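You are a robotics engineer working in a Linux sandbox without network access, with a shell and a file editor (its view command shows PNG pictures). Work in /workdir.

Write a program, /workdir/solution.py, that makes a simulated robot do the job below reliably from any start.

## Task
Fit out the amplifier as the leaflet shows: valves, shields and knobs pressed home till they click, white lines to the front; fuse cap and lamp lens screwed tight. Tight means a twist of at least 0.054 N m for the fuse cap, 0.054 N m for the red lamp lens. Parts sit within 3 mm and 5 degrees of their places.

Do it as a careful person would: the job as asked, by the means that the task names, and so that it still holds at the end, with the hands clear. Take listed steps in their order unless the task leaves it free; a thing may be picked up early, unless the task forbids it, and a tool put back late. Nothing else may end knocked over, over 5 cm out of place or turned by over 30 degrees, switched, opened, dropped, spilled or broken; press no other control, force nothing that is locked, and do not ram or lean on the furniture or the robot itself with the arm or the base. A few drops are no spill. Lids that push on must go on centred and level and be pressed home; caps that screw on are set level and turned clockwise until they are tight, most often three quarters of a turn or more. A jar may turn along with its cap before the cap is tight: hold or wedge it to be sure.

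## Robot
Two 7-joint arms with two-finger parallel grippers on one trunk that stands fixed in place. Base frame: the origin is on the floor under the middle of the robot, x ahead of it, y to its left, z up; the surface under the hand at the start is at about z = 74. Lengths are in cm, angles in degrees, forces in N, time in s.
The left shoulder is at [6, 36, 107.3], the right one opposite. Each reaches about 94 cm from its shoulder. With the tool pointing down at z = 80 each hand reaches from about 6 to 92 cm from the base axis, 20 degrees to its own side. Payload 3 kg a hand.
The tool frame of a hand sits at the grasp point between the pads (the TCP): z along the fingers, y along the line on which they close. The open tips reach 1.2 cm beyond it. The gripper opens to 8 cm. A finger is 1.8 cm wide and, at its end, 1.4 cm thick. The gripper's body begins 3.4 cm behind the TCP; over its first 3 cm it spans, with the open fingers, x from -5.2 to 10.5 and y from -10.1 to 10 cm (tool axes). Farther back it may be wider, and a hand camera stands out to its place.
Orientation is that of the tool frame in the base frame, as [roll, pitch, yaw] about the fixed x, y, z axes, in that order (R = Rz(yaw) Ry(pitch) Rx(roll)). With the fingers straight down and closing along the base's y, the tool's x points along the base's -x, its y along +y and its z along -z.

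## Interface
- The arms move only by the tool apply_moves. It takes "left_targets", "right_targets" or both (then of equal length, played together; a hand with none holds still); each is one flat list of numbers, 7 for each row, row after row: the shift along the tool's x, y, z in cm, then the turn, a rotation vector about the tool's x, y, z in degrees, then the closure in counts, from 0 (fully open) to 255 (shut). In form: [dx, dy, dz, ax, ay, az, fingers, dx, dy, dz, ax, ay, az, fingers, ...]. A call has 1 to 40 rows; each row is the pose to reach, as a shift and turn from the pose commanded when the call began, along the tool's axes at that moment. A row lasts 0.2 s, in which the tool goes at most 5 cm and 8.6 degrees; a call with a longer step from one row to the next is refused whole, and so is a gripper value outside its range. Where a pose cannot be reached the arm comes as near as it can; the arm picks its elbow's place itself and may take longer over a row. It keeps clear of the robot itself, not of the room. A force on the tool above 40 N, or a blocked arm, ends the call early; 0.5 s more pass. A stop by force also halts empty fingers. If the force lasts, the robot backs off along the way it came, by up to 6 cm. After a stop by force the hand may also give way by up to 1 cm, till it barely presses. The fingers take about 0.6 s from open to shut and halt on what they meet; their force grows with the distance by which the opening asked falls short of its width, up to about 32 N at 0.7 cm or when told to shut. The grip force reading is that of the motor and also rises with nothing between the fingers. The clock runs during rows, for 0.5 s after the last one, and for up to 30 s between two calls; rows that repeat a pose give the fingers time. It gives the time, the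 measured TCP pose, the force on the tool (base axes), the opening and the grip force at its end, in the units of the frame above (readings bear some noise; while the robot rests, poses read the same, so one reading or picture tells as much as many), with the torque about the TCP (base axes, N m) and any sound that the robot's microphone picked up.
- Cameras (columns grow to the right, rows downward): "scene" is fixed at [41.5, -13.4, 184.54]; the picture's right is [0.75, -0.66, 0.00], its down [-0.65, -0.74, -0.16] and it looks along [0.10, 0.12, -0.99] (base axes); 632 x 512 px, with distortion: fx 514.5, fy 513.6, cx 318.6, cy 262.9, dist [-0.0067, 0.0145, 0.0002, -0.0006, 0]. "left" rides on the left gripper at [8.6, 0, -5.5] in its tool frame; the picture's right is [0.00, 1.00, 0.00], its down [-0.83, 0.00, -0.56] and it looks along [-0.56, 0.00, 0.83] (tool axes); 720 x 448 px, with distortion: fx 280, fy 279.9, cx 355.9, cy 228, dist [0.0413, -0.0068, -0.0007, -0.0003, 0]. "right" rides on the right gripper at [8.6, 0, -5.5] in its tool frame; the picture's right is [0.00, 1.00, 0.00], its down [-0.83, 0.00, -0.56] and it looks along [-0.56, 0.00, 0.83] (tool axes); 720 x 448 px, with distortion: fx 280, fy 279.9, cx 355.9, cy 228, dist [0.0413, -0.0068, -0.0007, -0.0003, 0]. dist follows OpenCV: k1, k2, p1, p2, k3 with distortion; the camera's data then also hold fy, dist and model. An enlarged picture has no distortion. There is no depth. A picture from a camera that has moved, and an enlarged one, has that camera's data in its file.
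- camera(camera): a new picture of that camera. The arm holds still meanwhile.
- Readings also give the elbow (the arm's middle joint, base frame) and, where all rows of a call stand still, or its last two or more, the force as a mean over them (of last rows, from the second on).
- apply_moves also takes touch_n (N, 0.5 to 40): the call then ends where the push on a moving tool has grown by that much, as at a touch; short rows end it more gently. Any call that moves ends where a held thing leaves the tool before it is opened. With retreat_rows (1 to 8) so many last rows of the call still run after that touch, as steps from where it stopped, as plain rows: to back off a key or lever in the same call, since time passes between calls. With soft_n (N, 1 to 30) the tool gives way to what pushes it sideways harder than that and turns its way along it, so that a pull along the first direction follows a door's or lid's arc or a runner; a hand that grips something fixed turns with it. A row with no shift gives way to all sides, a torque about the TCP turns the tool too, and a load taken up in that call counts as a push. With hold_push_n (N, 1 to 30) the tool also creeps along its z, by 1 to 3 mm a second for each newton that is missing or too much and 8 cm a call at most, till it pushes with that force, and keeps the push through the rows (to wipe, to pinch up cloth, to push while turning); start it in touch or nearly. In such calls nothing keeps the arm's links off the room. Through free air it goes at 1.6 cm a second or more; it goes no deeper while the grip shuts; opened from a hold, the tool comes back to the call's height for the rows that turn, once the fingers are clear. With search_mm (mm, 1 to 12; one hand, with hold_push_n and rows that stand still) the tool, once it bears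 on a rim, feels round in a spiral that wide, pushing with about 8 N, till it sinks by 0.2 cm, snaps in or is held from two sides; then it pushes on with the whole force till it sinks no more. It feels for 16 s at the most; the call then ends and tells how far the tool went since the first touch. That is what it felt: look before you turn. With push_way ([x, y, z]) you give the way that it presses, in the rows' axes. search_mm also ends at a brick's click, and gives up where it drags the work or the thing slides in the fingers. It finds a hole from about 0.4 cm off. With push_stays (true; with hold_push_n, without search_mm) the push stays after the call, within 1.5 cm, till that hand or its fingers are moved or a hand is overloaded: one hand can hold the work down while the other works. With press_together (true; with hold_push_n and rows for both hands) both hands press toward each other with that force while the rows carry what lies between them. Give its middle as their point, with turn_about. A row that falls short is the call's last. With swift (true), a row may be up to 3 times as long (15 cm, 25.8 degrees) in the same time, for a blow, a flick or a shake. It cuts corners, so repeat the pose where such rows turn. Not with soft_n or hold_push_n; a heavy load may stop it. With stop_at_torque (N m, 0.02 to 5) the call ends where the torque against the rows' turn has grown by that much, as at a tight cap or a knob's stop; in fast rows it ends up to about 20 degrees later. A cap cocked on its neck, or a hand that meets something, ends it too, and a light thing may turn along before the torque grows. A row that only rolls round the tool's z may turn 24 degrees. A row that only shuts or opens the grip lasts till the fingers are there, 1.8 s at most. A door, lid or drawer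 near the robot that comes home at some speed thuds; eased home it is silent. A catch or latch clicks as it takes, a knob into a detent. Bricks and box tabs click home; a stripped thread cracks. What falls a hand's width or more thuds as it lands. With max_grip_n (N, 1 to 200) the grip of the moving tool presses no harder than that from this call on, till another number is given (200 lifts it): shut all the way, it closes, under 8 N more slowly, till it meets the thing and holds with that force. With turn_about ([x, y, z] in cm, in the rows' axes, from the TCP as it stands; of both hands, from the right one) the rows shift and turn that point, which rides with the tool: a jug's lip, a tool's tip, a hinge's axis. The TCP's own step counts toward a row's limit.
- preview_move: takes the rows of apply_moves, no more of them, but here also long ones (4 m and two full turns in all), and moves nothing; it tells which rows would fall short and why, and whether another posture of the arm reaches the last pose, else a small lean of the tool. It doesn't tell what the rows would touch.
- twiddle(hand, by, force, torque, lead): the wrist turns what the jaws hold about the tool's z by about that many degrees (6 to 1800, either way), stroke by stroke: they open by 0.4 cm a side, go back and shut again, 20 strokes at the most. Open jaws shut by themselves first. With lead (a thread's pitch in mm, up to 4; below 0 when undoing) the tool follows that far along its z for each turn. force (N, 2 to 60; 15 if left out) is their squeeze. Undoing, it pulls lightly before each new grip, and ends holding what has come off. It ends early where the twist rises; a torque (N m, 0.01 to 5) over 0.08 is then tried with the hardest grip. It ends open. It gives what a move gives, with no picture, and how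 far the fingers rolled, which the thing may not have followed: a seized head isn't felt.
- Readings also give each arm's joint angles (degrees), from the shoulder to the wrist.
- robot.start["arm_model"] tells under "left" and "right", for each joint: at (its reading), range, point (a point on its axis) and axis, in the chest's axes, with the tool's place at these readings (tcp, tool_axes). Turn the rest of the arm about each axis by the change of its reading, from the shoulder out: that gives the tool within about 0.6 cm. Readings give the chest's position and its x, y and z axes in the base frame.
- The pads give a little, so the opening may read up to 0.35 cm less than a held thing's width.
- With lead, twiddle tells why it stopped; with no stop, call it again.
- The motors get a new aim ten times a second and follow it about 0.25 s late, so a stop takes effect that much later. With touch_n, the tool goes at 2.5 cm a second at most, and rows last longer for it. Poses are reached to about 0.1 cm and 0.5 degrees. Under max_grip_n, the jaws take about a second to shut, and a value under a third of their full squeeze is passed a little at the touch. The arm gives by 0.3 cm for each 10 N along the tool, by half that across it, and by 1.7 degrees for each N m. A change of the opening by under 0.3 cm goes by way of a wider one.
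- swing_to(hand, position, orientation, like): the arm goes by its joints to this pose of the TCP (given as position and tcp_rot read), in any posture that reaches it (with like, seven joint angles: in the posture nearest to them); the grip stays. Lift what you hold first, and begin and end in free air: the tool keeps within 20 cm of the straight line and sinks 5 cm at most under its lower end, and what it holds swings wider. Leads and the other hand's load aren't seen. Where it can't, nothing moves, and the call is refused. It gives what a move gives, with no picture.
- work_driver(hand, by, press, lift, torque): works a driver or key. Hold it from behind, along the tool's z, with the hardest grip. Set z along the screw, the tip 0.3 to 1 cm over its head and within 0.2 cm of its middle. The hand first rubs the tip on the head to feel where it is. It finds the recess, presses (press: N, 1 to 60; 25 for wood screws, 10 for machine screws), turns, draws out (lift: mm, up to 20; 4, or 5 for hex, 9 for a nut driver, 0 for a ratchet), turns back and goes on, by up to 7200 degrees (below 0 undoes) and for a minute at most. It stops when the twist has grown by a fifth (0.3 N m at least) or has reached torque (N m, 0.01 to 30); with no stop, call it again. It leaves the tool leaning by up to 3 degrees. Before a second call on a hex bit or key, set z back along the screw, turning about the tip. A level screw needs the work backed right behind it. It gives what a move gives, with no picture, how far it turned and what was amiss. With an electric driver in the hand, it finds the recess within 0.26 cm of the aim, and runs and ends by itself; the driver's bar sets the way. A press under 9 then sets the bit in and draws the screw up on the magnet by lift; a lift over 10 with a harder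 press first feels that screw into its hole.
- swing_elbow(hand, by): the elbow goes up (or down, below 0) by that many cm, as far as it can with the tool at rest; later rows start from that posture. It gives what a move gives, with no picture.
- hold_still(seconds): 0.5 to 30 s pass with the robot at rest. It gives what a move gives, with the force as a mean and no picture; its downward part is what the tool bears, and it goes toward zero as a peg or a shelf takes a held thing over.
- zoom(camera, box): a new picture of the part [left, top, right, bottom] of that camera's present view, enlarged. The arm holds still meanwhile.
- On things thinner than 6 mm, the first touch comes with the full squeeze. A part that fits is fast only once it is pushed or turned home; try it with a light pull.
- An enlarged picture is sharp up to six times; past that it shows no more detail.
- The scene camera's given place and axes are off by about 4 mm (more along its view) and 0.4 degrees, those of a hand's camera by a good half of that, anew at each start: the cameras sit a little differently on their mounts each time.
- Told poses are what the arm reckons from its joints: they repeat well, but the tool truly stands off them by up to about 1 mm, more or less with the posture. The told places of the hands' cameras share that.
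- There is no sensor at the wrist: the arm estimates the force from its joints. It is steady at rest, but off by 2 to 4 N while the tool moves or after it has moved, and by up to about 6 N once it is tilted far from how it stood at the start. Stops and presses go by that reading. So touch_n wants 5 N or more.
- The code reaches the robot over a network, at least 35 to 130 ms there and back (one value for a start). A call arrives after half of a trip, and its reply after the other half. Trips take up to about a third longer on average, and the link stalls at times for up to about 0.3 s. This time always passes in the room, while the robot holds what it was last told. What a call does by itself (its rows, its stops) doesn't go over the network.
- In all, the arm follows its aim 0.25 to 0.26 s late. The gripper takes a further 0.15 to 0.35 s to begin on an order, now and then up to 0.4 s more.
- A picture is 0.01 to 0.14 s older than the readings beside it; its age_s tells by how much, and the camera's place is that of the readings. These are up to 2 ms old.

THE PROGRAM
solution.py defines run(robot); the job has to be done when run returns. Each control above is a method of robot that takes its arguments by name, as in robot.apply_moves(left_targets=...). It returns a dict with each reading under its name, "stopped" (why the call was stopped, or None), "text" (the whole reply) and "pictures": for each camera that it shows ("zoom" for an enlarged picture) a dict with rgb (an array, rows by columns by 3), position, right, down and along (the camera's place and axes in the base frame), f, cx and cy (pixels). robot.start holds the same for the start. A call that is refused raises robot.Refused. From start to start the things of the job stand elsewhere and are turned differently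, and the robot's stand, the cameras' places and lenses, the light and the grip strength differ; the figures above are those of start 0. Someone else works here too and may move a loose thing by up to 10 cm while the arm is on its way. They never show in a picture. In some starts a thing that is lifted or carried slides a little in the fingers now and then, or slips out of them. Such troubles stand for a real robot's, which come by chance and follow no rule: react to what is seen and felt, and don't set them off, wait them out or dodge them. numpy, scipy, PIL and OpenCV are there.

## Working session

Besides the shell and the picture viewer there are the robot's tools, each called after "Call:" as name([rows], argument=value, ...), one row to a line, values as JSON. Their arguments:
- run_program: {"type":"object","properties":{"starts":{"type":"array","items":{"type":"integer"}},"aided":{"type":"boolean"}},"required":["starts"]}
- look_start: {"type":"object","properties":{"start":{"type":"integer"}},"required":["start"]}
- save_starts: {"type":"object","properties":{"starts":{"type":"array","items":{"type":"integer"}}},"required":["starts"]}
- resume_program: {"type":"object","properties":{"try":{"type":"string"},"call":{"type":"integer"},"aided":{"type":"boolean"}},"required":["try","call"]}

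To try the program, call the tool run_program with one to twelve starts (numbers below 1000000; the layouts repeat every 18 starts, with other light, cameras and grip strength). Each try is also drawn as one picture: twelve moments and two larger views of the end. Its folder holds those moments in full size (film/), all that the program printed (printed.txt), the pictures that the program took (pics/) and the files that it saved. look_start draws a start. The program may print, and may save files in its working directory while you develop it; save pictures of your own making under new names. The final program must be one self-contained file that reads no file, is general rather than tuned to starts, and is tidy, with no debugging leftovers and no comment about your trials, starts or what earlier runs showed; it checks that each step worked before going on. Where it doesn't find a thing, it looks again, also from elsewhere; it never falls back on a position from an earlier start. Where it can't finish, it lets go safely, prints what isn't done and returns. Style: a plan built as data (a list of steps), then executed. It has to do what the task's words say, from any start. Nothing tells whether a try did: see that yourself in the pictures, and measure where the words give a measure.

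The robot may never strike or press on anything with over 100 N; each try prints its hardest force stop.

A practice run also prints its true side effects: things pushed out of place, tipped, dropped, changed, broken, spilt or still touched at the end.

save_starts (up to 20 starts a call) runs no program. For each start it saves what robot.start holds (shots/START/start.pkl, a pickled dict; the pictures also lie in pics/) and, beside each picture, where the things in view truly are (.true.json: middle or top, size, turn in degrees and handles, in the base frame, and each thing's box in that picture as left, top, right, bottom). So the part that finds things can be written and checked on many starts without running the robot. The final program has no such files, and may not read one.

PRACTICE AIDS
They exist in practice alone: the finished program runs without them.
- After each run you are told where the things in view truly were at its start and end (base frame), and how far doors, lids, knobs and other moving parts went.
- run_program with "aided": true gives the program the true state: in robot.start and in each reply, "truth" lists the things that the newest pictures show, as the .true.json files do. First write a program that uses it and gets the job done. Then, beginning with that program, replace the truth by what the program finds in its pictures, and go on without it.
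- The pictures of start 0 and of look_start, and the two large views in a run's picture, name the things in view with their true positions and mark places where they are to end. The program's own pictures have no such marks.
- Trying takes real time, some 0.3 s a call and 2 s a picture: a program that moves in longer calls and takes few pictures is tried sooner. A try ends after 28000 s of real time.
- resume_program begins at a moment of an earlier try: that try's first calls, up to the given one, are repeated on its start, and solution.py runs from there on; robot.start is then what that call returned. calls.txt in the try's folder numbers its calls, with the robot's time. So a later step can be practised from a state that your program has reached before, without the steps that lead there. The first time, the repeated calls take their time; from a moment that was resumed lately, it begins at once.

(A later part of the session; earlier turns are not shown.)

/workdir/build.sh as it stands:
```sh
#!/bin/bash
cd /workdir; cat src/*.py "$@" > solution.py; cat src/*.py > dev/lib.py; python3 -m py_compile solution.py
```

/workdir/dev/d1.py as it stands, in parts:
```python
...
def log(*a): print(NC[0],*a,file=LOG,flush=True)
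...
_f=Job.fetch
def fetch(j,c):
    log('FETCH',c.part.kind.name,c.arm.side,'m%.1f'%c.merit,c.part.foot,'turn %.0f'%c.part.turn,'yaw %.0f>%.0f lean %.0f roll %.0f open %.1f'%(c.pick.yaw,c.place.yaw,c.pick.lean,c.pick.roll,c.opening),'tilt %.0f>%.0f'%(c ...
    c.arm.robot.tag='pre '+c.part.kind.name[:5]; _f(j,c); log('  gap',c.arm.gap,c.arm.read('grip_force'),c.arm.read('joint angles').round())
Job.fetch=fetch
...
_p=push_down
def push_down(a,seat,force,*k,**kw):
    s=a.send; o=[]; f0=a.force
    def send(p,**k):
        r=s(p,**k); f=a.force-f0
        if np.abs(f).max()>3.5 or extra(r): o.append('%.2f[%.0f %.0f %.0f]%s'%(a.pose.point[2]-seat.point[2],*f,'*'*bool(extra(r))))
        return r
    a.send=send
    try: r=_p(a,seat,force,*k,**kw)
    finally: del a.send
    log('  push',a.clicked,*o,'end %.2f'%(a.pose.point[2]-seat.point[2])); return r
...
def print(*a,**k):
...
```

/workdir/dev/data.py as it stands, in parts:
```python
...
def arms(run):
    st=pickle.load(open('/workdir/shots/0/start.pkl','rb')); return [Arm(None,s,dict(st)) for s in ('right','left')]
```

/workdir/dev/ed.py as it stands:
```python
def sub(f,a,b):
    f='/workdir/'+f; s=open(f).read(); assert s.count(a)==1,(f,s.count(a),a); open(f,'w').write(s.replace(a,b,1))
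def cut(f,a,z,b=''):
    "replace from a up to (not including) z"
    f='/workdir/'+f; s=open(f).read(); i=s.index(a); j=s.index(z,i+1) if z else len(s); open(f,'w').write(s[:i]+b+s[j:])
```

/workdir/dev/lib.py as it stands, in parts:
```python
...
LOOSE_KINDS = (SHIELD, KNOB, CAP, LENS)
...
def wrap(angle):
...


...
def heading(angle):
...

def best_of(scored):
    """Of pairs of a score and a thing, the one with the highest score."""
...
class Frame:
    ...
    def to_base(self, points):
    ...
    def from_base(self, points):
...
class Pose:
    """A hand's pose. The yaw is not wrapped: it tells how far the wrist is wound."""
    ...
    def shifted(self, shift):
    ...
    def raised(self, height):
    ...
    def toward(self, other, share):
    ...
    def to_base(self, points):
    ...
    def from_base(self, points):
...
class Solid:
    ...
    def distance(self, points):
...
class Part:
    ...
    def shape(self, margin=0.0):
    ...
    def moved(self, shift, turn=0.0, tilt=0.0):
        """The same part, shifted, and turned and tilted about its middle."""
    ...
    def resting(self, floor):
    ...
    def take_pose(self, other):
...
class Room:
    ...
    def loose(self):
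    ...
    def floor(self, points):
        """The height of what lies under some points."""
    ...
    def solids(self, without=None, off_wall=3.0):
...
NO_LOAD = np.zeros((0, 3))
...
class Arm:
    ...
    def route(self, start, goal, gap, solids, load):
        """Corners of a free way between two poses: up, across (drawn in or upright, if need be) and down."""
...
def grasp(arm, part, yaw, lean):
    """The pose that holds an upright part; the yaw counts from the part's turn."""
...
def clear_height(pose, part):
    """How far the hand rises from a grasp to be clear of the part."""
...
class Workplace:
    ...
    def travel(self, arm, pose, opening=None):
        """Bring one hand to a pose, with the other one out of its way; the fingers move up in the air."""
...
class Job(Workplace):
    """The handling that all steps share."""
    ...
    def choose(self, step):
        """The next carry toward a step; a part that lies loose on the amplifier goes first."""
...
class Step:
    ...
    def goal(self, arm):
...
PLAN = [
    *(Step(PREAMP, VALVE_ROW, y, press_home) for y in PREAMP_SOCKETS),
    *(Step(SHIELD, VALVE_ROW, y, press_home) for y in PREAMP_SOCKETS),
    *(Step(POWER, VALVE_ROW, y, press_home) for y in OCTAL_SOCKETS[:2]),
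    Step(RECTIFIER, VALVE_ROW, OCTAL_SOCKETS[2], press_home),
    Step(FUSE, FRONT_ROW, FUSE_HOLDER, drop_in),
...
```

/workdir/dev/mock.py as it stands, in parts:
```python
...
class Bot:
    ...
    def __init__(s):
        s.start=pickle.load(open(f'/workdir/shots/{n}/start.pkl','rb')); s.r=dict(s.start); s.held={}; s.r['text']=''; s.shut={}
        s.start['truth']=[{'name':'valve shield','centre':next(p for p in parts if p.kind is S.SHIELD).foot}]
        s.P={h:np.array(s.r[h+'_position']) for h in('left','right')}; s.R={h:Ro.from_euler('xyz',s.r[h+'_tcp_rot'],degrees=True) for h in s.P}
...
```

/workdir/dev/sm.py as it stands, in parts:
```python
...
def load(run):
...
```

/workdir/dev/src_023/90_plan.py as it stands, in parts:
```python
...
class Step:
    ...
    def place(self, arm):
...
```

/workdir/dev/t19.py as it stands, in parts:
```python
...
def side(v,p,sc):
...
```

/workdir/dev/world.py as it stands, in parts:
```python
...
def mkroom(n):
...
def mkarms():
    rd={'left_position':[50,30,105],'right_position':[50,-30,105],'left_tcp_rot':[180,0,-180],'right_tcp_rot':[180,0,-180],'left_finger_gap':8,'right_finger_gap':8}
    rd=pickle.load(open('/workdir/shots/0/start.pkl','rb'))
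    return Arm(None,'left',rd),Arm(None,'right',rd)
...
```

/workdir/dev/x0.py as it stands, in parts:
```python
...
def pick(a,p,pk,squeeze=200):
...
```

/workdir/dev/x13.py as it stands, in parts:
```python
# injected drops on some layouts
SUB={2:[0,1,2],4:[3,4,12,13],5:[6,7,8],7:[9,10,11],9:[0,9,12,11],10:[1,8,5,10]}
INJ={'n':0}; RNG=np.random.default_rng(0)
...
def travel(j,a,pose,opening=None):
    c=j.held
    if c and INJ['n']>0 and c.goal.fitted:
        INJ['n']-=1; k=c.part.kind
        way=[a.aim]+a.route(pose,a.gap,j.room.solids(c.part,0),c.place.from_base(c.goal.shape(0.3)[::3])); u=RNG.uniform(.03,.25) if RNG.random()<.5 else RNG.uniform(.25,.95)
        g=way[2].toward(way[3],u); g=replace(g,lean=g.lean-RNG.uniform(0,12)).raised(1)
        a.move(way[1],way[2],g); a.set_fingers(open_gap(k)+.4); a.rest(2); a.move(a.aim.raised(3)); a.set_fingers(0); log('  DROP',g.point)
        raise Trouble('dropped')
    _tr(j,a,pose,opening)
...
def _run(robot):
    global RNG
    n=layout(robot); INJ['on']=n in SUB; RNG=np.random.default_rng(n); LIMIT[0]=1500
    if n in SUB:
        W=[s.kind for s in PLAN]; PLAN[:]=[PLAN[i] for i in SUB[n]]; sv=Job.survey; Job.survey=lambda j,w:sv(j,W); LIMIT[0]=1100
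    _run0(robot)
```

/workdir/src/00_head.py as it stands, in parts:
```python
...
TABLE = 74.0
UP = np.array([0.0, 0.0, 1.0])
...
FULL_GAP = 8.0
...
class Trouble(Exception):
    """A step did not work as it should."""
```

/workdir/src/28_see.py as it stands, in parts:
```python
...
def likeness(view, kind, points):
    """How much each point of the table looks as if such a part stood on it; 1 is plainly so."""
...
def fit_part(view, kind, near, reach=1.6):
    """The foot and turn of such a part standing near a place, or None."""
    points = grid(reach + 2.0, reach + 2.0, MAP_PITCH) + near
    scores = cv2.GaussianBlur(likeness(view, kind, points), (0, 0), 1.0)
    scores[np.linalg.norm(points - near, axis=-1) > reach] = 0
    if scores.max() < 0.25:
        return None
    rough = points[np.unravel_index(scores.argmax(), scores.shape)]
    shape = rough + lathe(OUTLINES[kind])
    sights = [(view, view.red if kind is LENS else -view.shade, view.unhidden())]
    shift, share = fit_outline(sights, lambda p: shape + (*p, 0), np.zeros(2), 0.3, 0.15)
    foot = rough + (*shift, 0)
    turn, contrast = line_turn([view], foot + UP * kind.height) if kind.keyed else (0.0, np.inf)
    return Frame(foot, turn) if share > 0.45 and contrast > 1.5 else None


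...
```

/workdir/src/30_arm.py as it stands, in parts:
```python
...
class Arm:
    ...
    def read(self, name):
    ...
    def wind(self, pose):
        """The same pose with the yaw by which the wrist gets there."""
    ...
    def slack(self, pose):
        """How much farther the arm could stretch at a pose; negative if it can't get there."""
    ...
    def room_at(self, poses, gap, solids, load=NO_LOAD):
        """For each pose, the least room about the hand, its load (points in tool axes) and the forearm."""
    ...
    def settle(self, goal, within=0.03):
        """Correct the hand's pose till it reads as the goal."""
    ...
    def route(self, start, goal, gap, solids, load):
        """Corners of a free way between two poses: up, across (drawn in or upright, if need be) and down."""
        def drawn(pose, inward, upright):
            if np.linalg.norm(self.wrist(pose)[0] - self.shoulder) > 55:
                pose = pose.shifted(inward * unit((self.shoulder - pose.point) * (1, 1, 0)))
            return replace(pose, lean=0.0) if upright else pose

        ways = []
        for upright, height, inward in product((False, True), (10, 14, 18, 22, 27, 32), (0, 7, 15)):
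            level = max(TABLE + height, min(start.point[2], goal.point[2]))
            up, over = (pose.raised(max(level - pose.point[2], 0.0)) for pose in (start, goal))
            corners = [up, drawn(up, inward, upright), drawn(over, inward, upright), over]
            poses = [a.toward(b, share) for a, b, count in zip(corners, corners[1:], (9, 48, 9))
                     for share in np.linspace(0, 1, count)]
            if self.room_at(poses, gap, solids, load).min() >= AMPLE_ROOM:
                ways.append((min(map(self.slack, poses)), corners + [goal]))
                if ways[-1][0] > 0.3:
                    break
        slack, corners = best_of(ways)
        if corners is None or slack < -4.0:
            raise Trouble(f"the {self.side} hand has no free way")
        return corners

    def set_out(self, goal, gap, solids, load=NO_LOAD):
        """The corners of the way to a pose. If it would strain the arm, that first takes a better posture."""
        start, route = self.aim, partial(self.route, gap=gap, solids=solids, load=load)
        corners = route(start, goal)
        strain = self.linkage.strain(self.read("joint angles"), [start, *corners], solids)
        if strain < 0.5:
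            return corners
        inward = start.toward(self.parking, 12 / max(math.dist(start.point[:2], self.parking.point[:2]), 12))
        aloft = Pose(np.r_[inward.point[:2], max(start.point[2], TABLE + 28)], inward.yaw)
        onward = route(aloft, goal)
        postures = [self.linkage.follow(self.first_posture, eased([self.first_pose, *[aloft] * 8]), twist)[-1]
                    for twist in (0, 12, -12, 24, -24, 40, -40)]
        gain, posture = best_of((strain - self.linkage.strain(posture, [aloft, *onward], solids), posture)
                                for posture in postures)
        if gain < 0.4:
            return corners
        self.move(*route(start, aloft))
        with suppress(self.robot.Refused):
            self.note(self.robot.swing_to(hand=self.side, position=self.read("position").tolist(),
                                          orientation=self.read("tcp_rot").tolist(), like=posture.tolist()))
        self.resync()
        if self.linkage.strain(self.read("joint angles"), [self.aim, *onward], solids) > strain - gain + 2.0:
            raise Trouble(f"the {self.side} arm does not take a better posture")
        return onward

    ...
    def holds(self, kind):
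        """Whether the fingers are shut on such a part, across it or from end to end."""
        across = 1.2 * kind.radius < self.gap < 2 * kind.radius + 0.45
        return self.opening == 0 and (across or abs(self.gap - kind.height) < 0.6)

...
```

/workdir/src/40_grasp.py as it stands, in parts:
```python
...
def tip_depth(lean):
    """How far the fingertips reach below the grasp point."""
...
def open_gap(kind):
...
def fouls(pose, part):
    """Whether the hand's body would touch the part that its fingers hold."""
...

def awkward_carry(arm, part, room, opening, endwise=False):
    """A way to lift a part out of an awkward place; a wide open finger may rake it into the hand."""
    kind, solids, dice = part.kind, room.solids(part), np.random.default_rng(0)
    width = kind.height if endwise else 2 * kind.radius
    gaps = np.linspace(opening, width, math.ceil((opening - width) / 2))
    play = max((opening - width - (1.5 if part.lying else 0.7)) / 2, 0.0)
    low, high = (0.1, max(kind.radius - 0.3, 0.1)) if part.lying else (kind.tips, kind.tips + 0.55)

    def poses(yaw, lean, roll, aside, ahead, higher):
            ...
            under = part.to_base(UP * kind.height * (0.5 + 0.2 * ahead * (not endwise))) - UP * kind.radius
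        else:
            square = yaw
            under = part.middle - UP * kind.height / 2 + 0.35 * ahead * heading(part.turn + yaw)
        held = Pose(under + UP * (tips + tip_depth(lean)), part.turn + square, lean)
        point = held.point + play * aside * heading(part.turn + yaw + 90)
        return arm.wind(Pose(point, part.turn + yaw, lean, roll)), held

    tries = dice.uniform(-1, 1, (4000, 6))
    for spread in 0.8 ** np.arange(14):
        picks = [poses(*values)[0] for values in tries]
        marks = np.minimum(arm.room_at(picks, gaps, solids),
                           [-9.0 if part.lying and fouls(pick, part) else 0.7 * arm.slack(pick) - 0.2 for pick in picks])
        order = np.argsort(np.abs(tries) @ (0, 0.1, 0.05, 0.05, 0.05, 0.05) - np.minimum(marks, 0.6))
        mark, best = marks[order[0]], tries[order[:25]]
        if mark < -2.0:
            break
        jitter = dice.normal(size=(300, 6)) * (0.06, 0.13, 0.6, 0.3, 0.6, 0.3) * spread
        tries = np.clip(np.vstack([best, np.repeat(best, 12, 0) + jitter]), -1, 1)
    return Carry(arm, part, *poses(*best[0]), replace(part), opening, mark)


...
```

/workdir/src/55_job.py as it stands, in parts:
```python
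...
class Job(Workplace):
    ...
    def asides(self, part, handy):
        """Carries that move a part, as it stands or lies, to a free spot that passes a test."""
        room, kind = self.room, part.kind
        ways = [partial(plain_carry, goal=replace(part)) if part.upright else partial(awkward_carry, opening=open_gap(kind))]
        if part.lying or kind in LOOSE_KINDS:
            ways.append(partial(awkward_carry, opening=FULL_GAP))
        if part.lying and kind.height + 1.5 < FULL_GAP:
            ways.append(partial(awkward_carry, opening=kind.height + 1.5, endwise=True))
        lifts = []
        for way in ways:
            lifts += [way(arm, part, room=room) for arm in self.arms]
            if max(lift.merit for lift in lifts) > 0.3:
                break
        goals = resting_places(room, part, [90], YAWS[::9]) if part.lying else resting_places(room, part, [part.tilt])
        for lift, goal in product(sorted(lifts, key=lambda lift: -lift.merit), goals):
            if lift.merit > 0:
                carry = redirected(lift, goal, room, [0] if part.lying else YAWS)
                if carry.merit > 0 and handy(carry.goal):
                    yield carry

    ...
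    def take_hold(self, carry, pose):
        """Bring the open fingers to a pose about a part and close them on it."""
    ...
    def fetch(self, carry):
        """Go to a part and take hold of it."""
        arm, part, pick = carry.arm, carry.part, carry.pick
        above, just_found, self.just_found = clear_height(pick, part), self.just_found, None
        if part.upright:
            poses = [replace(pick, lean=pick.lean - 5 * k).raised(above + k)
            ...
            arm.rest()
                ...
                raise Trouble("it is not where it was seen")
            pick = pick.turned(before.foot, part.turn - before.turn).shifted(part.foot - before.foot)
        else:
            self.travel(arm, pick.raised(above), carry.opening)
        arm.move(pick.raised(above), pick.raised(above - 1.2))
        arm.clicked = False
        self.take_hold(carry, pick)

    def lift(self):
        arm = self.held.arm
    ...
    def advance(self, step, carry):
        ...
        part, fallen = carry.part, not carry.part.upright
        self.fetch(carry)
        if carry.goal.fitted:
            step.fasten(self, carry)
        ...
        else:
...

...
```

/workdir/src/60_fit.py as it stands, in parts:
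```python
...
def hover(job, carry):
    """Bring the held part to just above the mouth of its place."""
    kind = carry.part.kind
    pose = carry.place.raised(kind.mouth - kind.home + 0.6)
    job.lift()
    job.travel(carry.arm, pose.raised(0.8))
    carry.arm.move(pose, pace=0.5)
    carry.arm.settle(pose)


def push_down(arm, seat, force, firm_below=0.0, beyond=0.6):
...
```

```bash
cd /workdir && python3 - <<'EOF'
import pickle,glob
for n in (45,904,912):
    s=pickle.load(open(f'/workdir/shots/{n}/start.pkl','rb')); print(n,s['right_tcp_rot'],s['right_joint angles'],s['left_tcp_rot'],s['left_joint angles'])
import sys; sys.path.insert(0,'dev')
from ed import *
cut('src/30_arm.py','''        ways = []
''','''    def set_out''','''        ways, ample = [], self.room_at([start.raised(50), goal.raised(50)], gap, solids, load).min()
        for upright, height, inward in product((False, True), (10, 14, 18, 22, 27, 32), (0, 7, 15)):
            level = max(TABLE + height, min(start.point[2], goal.point[2]))
            up, over = (pose.raised(max(level - pose.point[2], 0.0)) for pose in (start, goal))
            corners = [up, drawn(up, inward, upright), drawn(over, inward, upright), over]
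            poses = [a.toward(b, share) for a, b, count in zip(corners, corners[1:], (9, 48, 9))
                     for share in np.linspace(0, 1, count)]
            cramp = ample - self.room_at(poses, gap, solids, load).min()
            if cramp < 0.9:
                ways.append((min(0.3, *map(self.slack, poses)) - cramp, corners + [goal]))
                if ways[-1][0] >= 0.3:
                    break
        mark, corners = best_of(ways)
        if corners is None or mark < -4.0:
            raise Trouble(f"the {self.side} hand has no free way")
        return corners

''')
sub('src/28_see.py','''    scores = cv2.GaussianBlur(likeness(view, kind, points), (0, 0), 1.0)
    scores[np.linalg.norm(points - near, axis=-1) > reach] = 0
    if scores.max() < 0.25:
        return None
''','''    distance = np.linalg.norm(points - near, axis=-1)
    scores = cv2.GaussianBlur(likeness(view, kind, points), (0, 0), 1.0) * (distance <= reach) - 0.01 * distance
''')
cut('src/60_fit.py','''    kind = carry.part.kind
    pose = carry.place.raised(kind.mouth''','''def push_down''','''    kind = carry.part.kind
    pose = carry.place.raised(kind.mouth - kind.home + 1.2 + 0.1 * kind.height)
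    job.lift()
    job.travel(carry.arm, pose)
    carry.arm.settle(pose)


''')
sub('src/60_fit.py','to just above the mouth of its place."""','above the mouth of its place, with room for it to have slid in the fingers."""')
sub('src/55_job.py','''        """Go to a part and take hold of it."""''','''        """Go to a part and take hold of it; False if, seen closely, it wants another grasp."""''')
sub('src/55_job.py','''.shifted(part.foot - before.foot)
''','''.shifted(part.foot - before.foot)
            planned, left = arm.room_at([carry.pick, pick], carry.opening, self.room.solids(part))
            if left < min(planned - 0.2, 0.3) or arm.slack(pick) < 0:
                return False
''')
sub('src/55_job.py','''        self.take_hold(carry, pick)
''','''        self.take_hold(carry, pick)
        return True
''')
sub('src/55_job.py','''        self.fetch(carry)
''','''        if not self.fetch(carry):
            return False
''')
sub('dev/d1.py',"_f(j,c); log('  gap',c.arm.gap,c.arm.read('grip_force'),c.arm.read('joint angles').round())","r=_f(j,c); log('  gap' if r else '  REPLAN',c.arm.gap,c.arm.read('grip_force'),c.arm.read('joint angles').round()); return r")
sub('dev/mock.py',"f'/workdir/shots/{n}/start.pkl'","f\"/workdir/shots/{os.environ.get('START',n)}/start.pkl\"")
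sub('dev/data.py',"dict(st)) for","dict(st),{}) for")
EOF
./build.sh dev/d1.py && export OMP_NUM_THREADS=1 OPENBLAS_NUM_THREADS=1 FAST=1 && (START=45 timeout 250 python3 dev/mock.py 9 & START=904 timeout 250 python3 dev/mock.py 4; wait;  START=912 timeout 250 python3 dev/mock.py 12 & START=45 timeout 250 python3 dev/mock.py 13; wait); head -3 /tmp/mock4/log.txt /tmp/mock9/log.txt | cut -c1-150
```

```text
45 [-180.0, 0.0, -180.0] [32.3, -14.9, 9.0, 131.9, 2.6, 62.8, 39.9] [179.9, 0.0, 180.0] [-3.3, -16.2, 0.5, 140.2, 0.1, 56.0, -2.9]
904 [180.0, 0.0, 180.0] [-51.6, -19.1, 0.4, 145.8, 0.1, 53.3, -51.4] [-180.0, 0.0, -179.9] [14.4, 2.2, 5.4, 123.0, -0.3, 54.8, 20.0]
912 [-180.0, 0.0, 180.0] [32.3, -16.9, 8.0, 131.5, 2.6, 65.3, 38.9] [180.0, 0.0, 180.0] [2.3, -31.7, 0.8, 145.8, 0.4, 65.9, 2.8]
All parts are fitted.
4 clock 1487 {'swings': 10, 'wall': 15.4, 'over': {}} MB 224
All parts are fitted.
9 clock 1355 {'swings': 5, 'wall': 24.1, 'over': {}} MB 230
All parts are fitted.
12 clock 1478 {'swings': 5, 'wall': 28.1, 'over': {}} MB 230
All parts are fitted.
13 clock 1417 {'swings': 4, 'wall': 15.4, 'over': {}} MB 226
==> /tmp/mock4/log.txt <==
2   SWING l [ 14.   2.   5. 123.  -0.  55.  20.] [  3. -17.  12. 144.   4.  53.  11.] 3s strain 0.0
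5   SWING r [-52. -19.   0. 146.   0.  53. -51.] [-24. -32. -12. 156.  -8.  56. -30.] 3s strain 0.0
34   SWING r [ 10.  44.  22.  77. -22.  71. -24.] [ 21.  10.   0. 114.   0.  56. -20.] 3s strain 0.0

==> /tmp/mock9/log.txt <==
70   SWING l [  1.  27.  26. 110. -22.  48. -80.] [ 20.  -3.   0. 130.  -0.  53. -53.] 3s strain 0.0
73 right Frame(origin=array([66.,  9., 74.]), yaw=0.0) [0. 0. 0. 0. 0. 0.]
73 left Frame(origin=array([66.,  9., 74.]), yaw=0.0) [0. 0. 0. 0. 0. 0.]
```

View /workdir/shots/904/pics/000_scene.png

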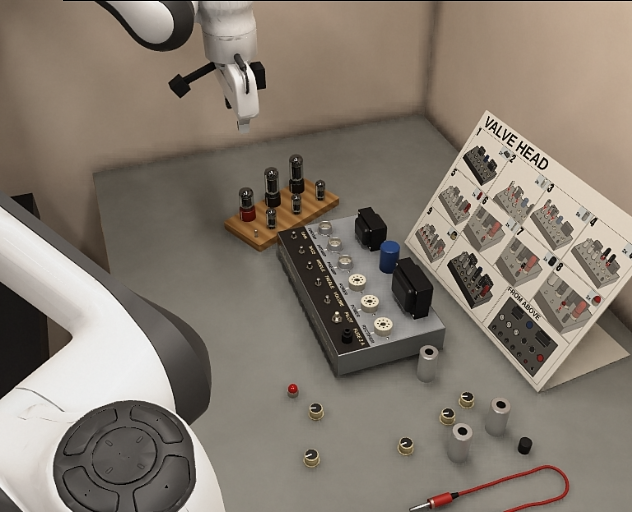

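```bash
cd /workdir/dev && cat world.py | cut -c1-220 | head -30; cat > t31.py <<'EOF'
# dead-end statistics: t31.py first last   (or a list of seeds after -)
import sys,time,pickle,numpy as np
from lib import *
import world
np.set_printoptions(precision=1,suppress=True,linewidth=200)
class Bot:
    start=pickle.load(open('/workdir/shots/0/start.pkl','rb'))
def setup(seed):
    rng=np.random.default_rng(seed); n=seed%18; j=Job(Bot()); j.room=R=world.mkroom(n)
    for a in j.arms: a.amp=R.amp
    i=rng.integers(17)
    for s in PLAN[:i]:
        p=[p for p in R.loose() if p.kind is s.kind][0]; p.take_pose(s.goal(j.arms[0])); p.fitted=True
    s=PLAN[i]; L=[p for p in R.loose() if p.kind is s.kind]; p=L[0]
    u=[rng.uniform(0,.1),rng.uniform(0,1),1][rng.choice(3,p=[.45,.45,.1])]; at=p.middle+u*(s.goal(j.arms[0]).middle-p.middle)
    for _ in range(300):
        tilt=rng.choice([0,90,90,180]) if p.kind in LOOSE_KINDS else 90
        q=p.moved(at-p.middle+np.r_[rng.normal(size=2)*rng.choice([2,3,6]),0],rng.uniform(0,360),tilt); q=q.resting(R.floor(q.middle))
        pts=q.to_base(np.linspace([0,0,.3],[0,0,q.kind.height-.3],8))
        if min(o.distance(pts).min() for o in R.solids(p))>(q.kind.radius-.02 if q.lying else .28) and (q.lying or min(o.distance(q.middle+[0,0,.7]) for o in R.solids(p))>q.kind.radius): p.take_pose(q); break
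    if R.floor(p.middle)<78:
        for k,o in enumerate(L[1:]): o.take_pose(PLAN[i+k].goal(j.arms[0])); o.fitted=True
        s=PLAN[i+len(L)-1]
    return j,s,p
def D(R,p): return '%s%s/%.0f/%.0f'%(p.kind.name[:6],R.amp.from_base(p.middle),wrap(p.turn),p.tilt)
if __name__=='__main__':
  for seed in (map(int,sys.argv[2:]) if sys.argv[1]=='-' else range(int(sys.argv[1]),int(sys.argv[2]))):
    j,s,p=setup(seed); R=j.room; t=time.time(); o=[D(R,p)]
    try:
        for k in range(10):
            c=j.choose(s); a=c.arm; o.append('%s%s:%.1f%s'%(a.side[0],'' if c.part is p else '*'+c.part.kind.name[:3],c.merit,'W'*(c.opening==8)))
            a.route(a.parking,c.pick.raised(clear_height(c.pick,c.part)),c.opening,R.solids(off_wall=0),NO_LOAD)
            a.route(c.pick.raised(3),c.place.raised(3),2*c.part.kind.radius,R.solids(c.part,0),c.place.from_base(c.goal.shape(.3)[::3]))
            if c.goal.fitted: o.append('OK'); break
            g=c.goal; c.part.take_pose(g.moved(0,0,90*round(g.tilt/90)-g.tilt).resting(R.floor(g.middle)))
        else: o.append('DEAD loop')
    except Trouble as e: o.append('DEAD '+str(e))
    print(seed,seed%18,*o,'%.0fs'%(time.time()-t),flush=True)
EOF
export OMP_NUM_THREADS=1 OPENBLAS_NUM_THREADS=1; (timeout 500 python3 t31.py 0 150 > /tmp/a1.txt 2>&1 & timeout 500 python3 t31.py 150 300 > /tmp/a2.txt 2>&1; wait); wc -l /tmp/a[12].txt; grep -hv OK /tmp/a[12].txt | sort -k3
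```

```text
import pickle,sys,time
sys.path.insert(0,'/workdir/dev')
from lib import *
np.set_printoptions(precision=2,suppress=True,linewidth=200)
W=pickle.load(open('/workdir/dev/world.pkl','rb'))
W[11]['T']['red lamp lens']=[[42.8,-30.6,74,0]]; W[14]['T']['red lamp lens']=[[53,-35,74,0]]; W[9]['T']['red lamp lens']=[[45.8,-24.2,74,0]]
NAMES={'small preamp valve':PREAMP,'valve shield':SHIELD,'black power valve':POWER,'red rectifier valve':RECTIFIER,'fuse':FUSE,'fuse cap':CAP,'red lamp lens':LENS,'cream knob':KNOB}
def mkroom(n):
    w=W[n]; r=Room(Frame(w['amp'][0].round(0),0.0),None,Frame(*w['leaf'])); r.wall=r.amp.at(0,59.5,0)
    for name,L in w['T'].items():
        for x,y,z,t in L: r.parts.append(Part(NAMES[name],np.array([x,y,z]),t))
    p=min((p for p in r.parts if p.kind is PREAMP),key=lambda p:p.foot[0]); r.rack=Frame(np.r_[p.foot[:2],74],p.turn)
    return r
def mkarms():
    rd={'left_position':[50,30,105],'right_position':[50,-30,105],'left_tcp_rot':[180,0,-180],'right_tcp_rot':[180,0,-180],'left_finger_gap':8,'right_finger_gap':8}
    rd=pickle.load(open('/workdir/shots/0/start.pkl','rb'))
    return Arm(None,'left',rd),Arm(None,'right',rd)
STEPS=[(PREAMP,VALVE_ROW,y) for y in PREAMP_SOCKETS]+[(SHIELD,VALVE_ROW,y) for y in PREAMP_SOCKETS]+[(k,VALVE_ROW,y) for k,y in zip((POWER,POWER,RECTIFIER),OCTAL_SOCKETS)]+[(FUSE,FRONT_ROW,FUSE_HOLDER),(CAP,FRONT_ROW,FUS
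def mkpose(tcp,R):
    roll,pitch,yaw=Rotation.from_matrix(R).as_euler('xyz',degrees=True); return Pose(np.array(tcp),wrap(yaw+180),pitch,wrap(roll+180))
def V(p,m=np.zeros(6)): return View(p,mkpose(p['tcp'],p['R']) if 'tcp' in p else None,p.get('gap',8),m)
def loadpic(f):
    import json; p=json.load(open(f[:-4]+'.json')); p['rgb']=cv2.imread(f)[...,::-1]; return p
def V0(p):
    h=mkpose(p['tcp'],p['R']); return View(p,h,p.get('gap',8),np.r_[h.from_base(p['position'])-CAMERA,0,0,0])
  65 /tmp/a1.txt
  67 /tmp/a2.txt
 132 total
164 2 fuse[-0.4 19.9  0.3]/-149/90 DEAD none can be reached 20s
16 16 fuse[-1.3 24.5  0.3]/-35/90 DEAD none can be reached 19s
162 0 fuse[-2.5  1.8  5.9]/102/90 DEAD none can be reached 22s
31 13 fuse[-2.7 -0.5  5.9]/26/90 DEAD none can be reached 21s
8 8 knob[-0.1 -5.9  6.4]/-104/180 DEAD none can be reached 16s
44 8 lamp l[-5.3 -8.3  6.6]/122/0 DEAD none can be reached 21s
184 4 power [13.2  1.9  1.5]/-79/90 DEAD none can be reached 13s
9 9 power [14.5 10.6  1.5]/94/90 DEAD none can be reached 19s
60 6 preamp[ 2.2 -2.2  6.6]/119/90 DEAD none can be reached 20s
211 13 preamp[14.1  7.   1. ]/-108/90 DEAD none can be reached 32s
1 1 rectif[  6.7 -15.9   7.1]/-177/90 r*lam:1.7 DEAD none can be reached 29s
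```

```bash
cd /workdir && python3 - <<'EOF'
import sys; sys.path.insert(0,'dev')
from ed import *
cut('src/40_grasp.py','def awkward_carry','    tries = dice.uniform','''def width_at(part, yaw):
    """How much room a part takes between the fingers at a yaw from its turn."""
    kind, (along, across, _) = part.kind, np.abs(heading(yaw * part.lying))
    return min((2 * kind.radius + 2.4 * across) / (along + 1e-6), 2 * kind.radius * along + kind.height * across)


def awkward_carry(arm, part, room, opening):
    """A way to lift a part out of an awkward place; the closing fingers may rake it in and swing it square."""
    kind, solids, dice = part.kind, room.solids(part), np.random.default_rng(0)
    gaps = np.linspace(opening, 2 * kind.radius, math.ceil(opening / 2 - kind.radius))
    yaws = [yaw for yaw in range(-180, 181) if width_at(part, yaw) + 0.8 < opening]
    low, high = (0.1, max(kind.radius - 0.3, 0.1)) if part.lying else (kind.tips, kind.tips + 0.55)

    def poses(yaw, lean, roll, aside, ahead, higher):
        """The pose in which the fingers come down, and that in which they then hold the part."""
        yaw, lean, tips = yaws[round((yaw + 1) / 2 * (len(yaws) - 1))], 45 * lean, low + abs(higher) * (high - low)
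        roll *= min(math.degrees((tips + 0.2 * part.upright - 0.1) / (opening / 2 + 1.45)), 14 if part.lying else 5)
        play = max((opening - width_at(part, yaw) - (1.5 if part.lying else 0.7)) / 2, 0.0)
        if part.lying:
            square = 90 * round(yaw / 90) if abs(abs(yaw) - 90) < 28 else 180 * round(yaw / 180)
            share = 0.5 + 0.2 * ahead * math.cos(math.radians(yaw)) ** 2
            under = part.to_base(UP * kind.height * share) - UP * kind.radius
        else:
            square = yaw
            under = part.middle - UP * kind.height / 2 + 0.35 * ahead * heading(part.turn + yaw)
        held = Pose(under + UP * (tips + tip_depth(lean)), part.turn + square, lean)
        point = held.point + play * aside * heading(part.turn + yaw + 90)
        return arm.wind(Pose(point, part.turn + yaw, lean, roll)), held

    def room_for(pick, room_about):
        return -9.0 if part.lying and fouls(pick, part) else min(room_about, 0.7 * arm.slack(pick) - 0.2)

''')
cut('src/40_grasp.py','        marks = np.minimum(arm.room_at(picks, gaps','        mark, best =','''        marks = np.array(list(map(room_for, picks, arm.room_at(picks, gaps, solids))))
        skews = np.abs(np.sin(np.radians([pick.yaw - part.turn for pick in picks]))) * part.lying
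        order = np.argsort(np.abs(tries) @ (0, 0.1, 0.05, 0.05, 0.05, 0.05) + 0.3 * skews - np.minimum(marks, 0.6))
''')
cut('src/55_job.py','        ways = [partial(plain_carry, goal','        lifts = []','''        openings = np.linspace(open_gap(kind), FULL_GAP, 3 if part.lying else 2 if kind in LOOSE_KINDS else 1)
        ways = [partial(awkward_carry, opening=opening) for opening in openings]
        if part.upright:
            ways[0] = partial(plain_carry, goal=replace(part))
''')
sub('src/30_arm.py','abs(self.gap - kind.height) < 0.6','-0.5 < self.gap - kind.height < 0.9')
EOF
./build.sh dev/d1.py; cd dev; export OMP_NUM_THREADS=1 OPENBLAS_NUM_THREADS=1; (timeout 300 python3 t31.py - 164 16 162 184 9 > /tmp/a1.txt 2>&1 & timeout 300 python3 t31.py - 31 60 211 1 44 > /tmp/a2.txt 2>&1; wait); cat /tmp/a[12].txt
```

```text
Traceback (most recent call last):
  File "/workdir/dev/t31.py", line 31, in <module>
    c=j.choose(s); a=c.arm; o.append('%s%s:%.1f%s'%(a.side[0],'' if c.part is p else '*'+c.part.kind.name[:3],c.merit,'W'*(c.opening==8)))
                                                                                                                      ~~~^^~~~~~~~~~~~~~
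TypeError: can't multiply sequence by non-int of type 'numpy.bool'
31 13 fuse[-2.7 -0.5  5.9]/26/90 DEAD none can be reached 32s
Traceback (most recent call last):
  File "/workdir/dev/t31.py", line 31, in <module>
    c=j.choose(s); a=c.arm; o.append('%s%s:%.1f%s'%(a.side[0],'' if c.part is p else '*'+c.part.kind.name[:3],c.merit,'W'*(c.opening==8)))
                                                                                                                      ~~~^^~~~~~~~~~~~~~
TypeError: can't multiply sequence by non-int of type 'numpy.bool'
```

```bash
cd /workdir/dev; sed -i "s/'W'\*(c.opening==8)/'(o%.1f s%.0f l%.0f)'%(c.opening,wrap(c.pick.yaw-c.part.turn),c.pick.lean)/" t31.py; export OMP_NUM_THREADS=1 OPENBLAS_NUM_THREADS=1; (timeout 300 python3 t31.py - 164 16 162 184 9 > /tmp/a1.txt 2>&1 & timeout 300 python3 t31.py - 60 211 1 44 > /tmp/a2.txt 2>&1; wait); cat /tmp/a[12].txt
```

```text
164 2 fuse[-0.4 19.9  0.3]/-149/90 l:1.2(o8.0 s72 l21) r:1.5(o1.5 s-180 l-40) OK 34s
16 16 fuse[-1.3 24.5  0.3]/-35/90 l:1.9(o4.8 s-45 l-0) r:1.5(o1.5 s-180 l-35) OK 16s
162 0 fuse[-2.5  1.8  5.9]/102/90 DEAD none can be reached 37s
184 4 power [13.2  1.9  1.5]/-79/90 DEAD none can be reached 33s
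9 9 power [14.5 10.6  1.5]/94/90 DEAD none can be reached 38s
60 6 preamp[ 2.2 -2.2  6.6]/119/90 r:1.5(o5.5 s39 l-39) r:1.1(o3.0 s-180 l-45) OK 17s
211 13 preamp[14.1  7.   1. ]/-108/90 DEAD none can be reached 45s
1 1 rectif[  6.7 -15.9   7.1]/-177/90 r:1.0(o5.9 s147 l-45) r:1.5(o3.9 s-180 l-45) OK 36s
44 8 lamp l[-5.3 -8.3  6.6]/122/0 DEAD none can be reached 29s
```

```bash
cd /workdir && python3 - <<'EOF'
import sys; sys.path.insert(0,'dev')
from ed import *
sub('dev/x13.py','10:[1,8,5,10]}','10:[1,8,5,10],13:[6,9,3,14],15:[2,7,9,15]}')
sub('dev/x13.py','default_rng(n);','default_rng(n+100);')
EOF
./build.sh dev/d1.py dev/w1.py dev/x13.py && export OMP_NUM_THREADS=1 OPENBLAS_NUM_THREADS=1 FAST=1 && (timeout 250 python3 dev/mock.py 13 & timeout 250 python3 dev/mock.py 7; wait)
```

```text
CRASH TypeError("Arm.route() missing 1 required positional argument: 'load'")
7 clock 115 {'swings': 0, 'wall': 21.0, 'over': {}} MB 226
CRASH TypeError("Arm.route() missing 1 required positional argument: 'load'")
13 clock 135 {'swings': 3, 'wall': 15.7, 'over': {}} MB 226
```

```bash
cd /workdir && sed -i 's/a.route(pose,a.gap/a.route(a.aim,pose,a.gap/' dev/x13.py && ./build.sh dev/d1.py dev/w1.py dev/x13.py && export OMP_NUM_THREADS=1 OPENBLAS_NUM_THREADS=1 FAST=1 && (timeout 250 python3 -u dev/mock.py 13 & timeout 250 python3 -u dev/mock.py 7; wait)
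```

```text
   [mock drop fuse [-4.8  0.4  5.9] 209 90.0 ]
Trouble with the fuse: dropped.
   [mock drop power valve [ 2.8 29.9  3.3] 300 90.0 ]
Trouble with the power valve: dropped.
   [mock drop fuse [-15.5 -10.7   0.3] -89 90.0 ]
Trouble with the fuse: dropped.
   [mock drop fuse cap [  0.9 -23.3   0.9] 11 90.0 ]
Trouble with the fuse cap: dropped.
   [mock drop shield [-15.7 -22.    1.5] 272 90.0 ]
Trouble with the shield: dropped.
   [mock drop lamp lens [ -2.3 -29.7   1. ] 68 180.0 ]
Trouble with the lamp lens: dropped.
   [mock drop knob [-12.8 -12.7   0.8] 235 180.0 ]
Trouble with the knob: dropped.
All parts are fitted.
7 clock 1289 {'swings': 20, 'wall': 17.2, 'over': {}} MB 274
All parts are fitted.
13 clock 948 {'swings': 16, 'wall': 15.1, 'over': {'r7': 7}} MB 274
```

```bash
cd /workdir && cat build.sh && wc -l src/*.py solution.py
```

```text
#!/bin/bash
cd /workdir; cat src/*.py "$@" > solution.py; cat src/*.py > dev/lib.py; python3 -m py_compile solution.py
    46 src/00_head.py
    26 src/05_kinds.py
   105 src/10_geom.py
   156 src/20_view.py
   139 src/25_amp.py
   161 src/27_room.py
   200 src/28_see.py
   125 src/29_stray.py
   325 src/30_arm.py
   193 src/40_grasp.py
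   221 src/50_job.py
   202 src/55_job.py
   144 src/60_fit.py
    39 src/90_plan.py
  2221 solution.py
  4303 total
```

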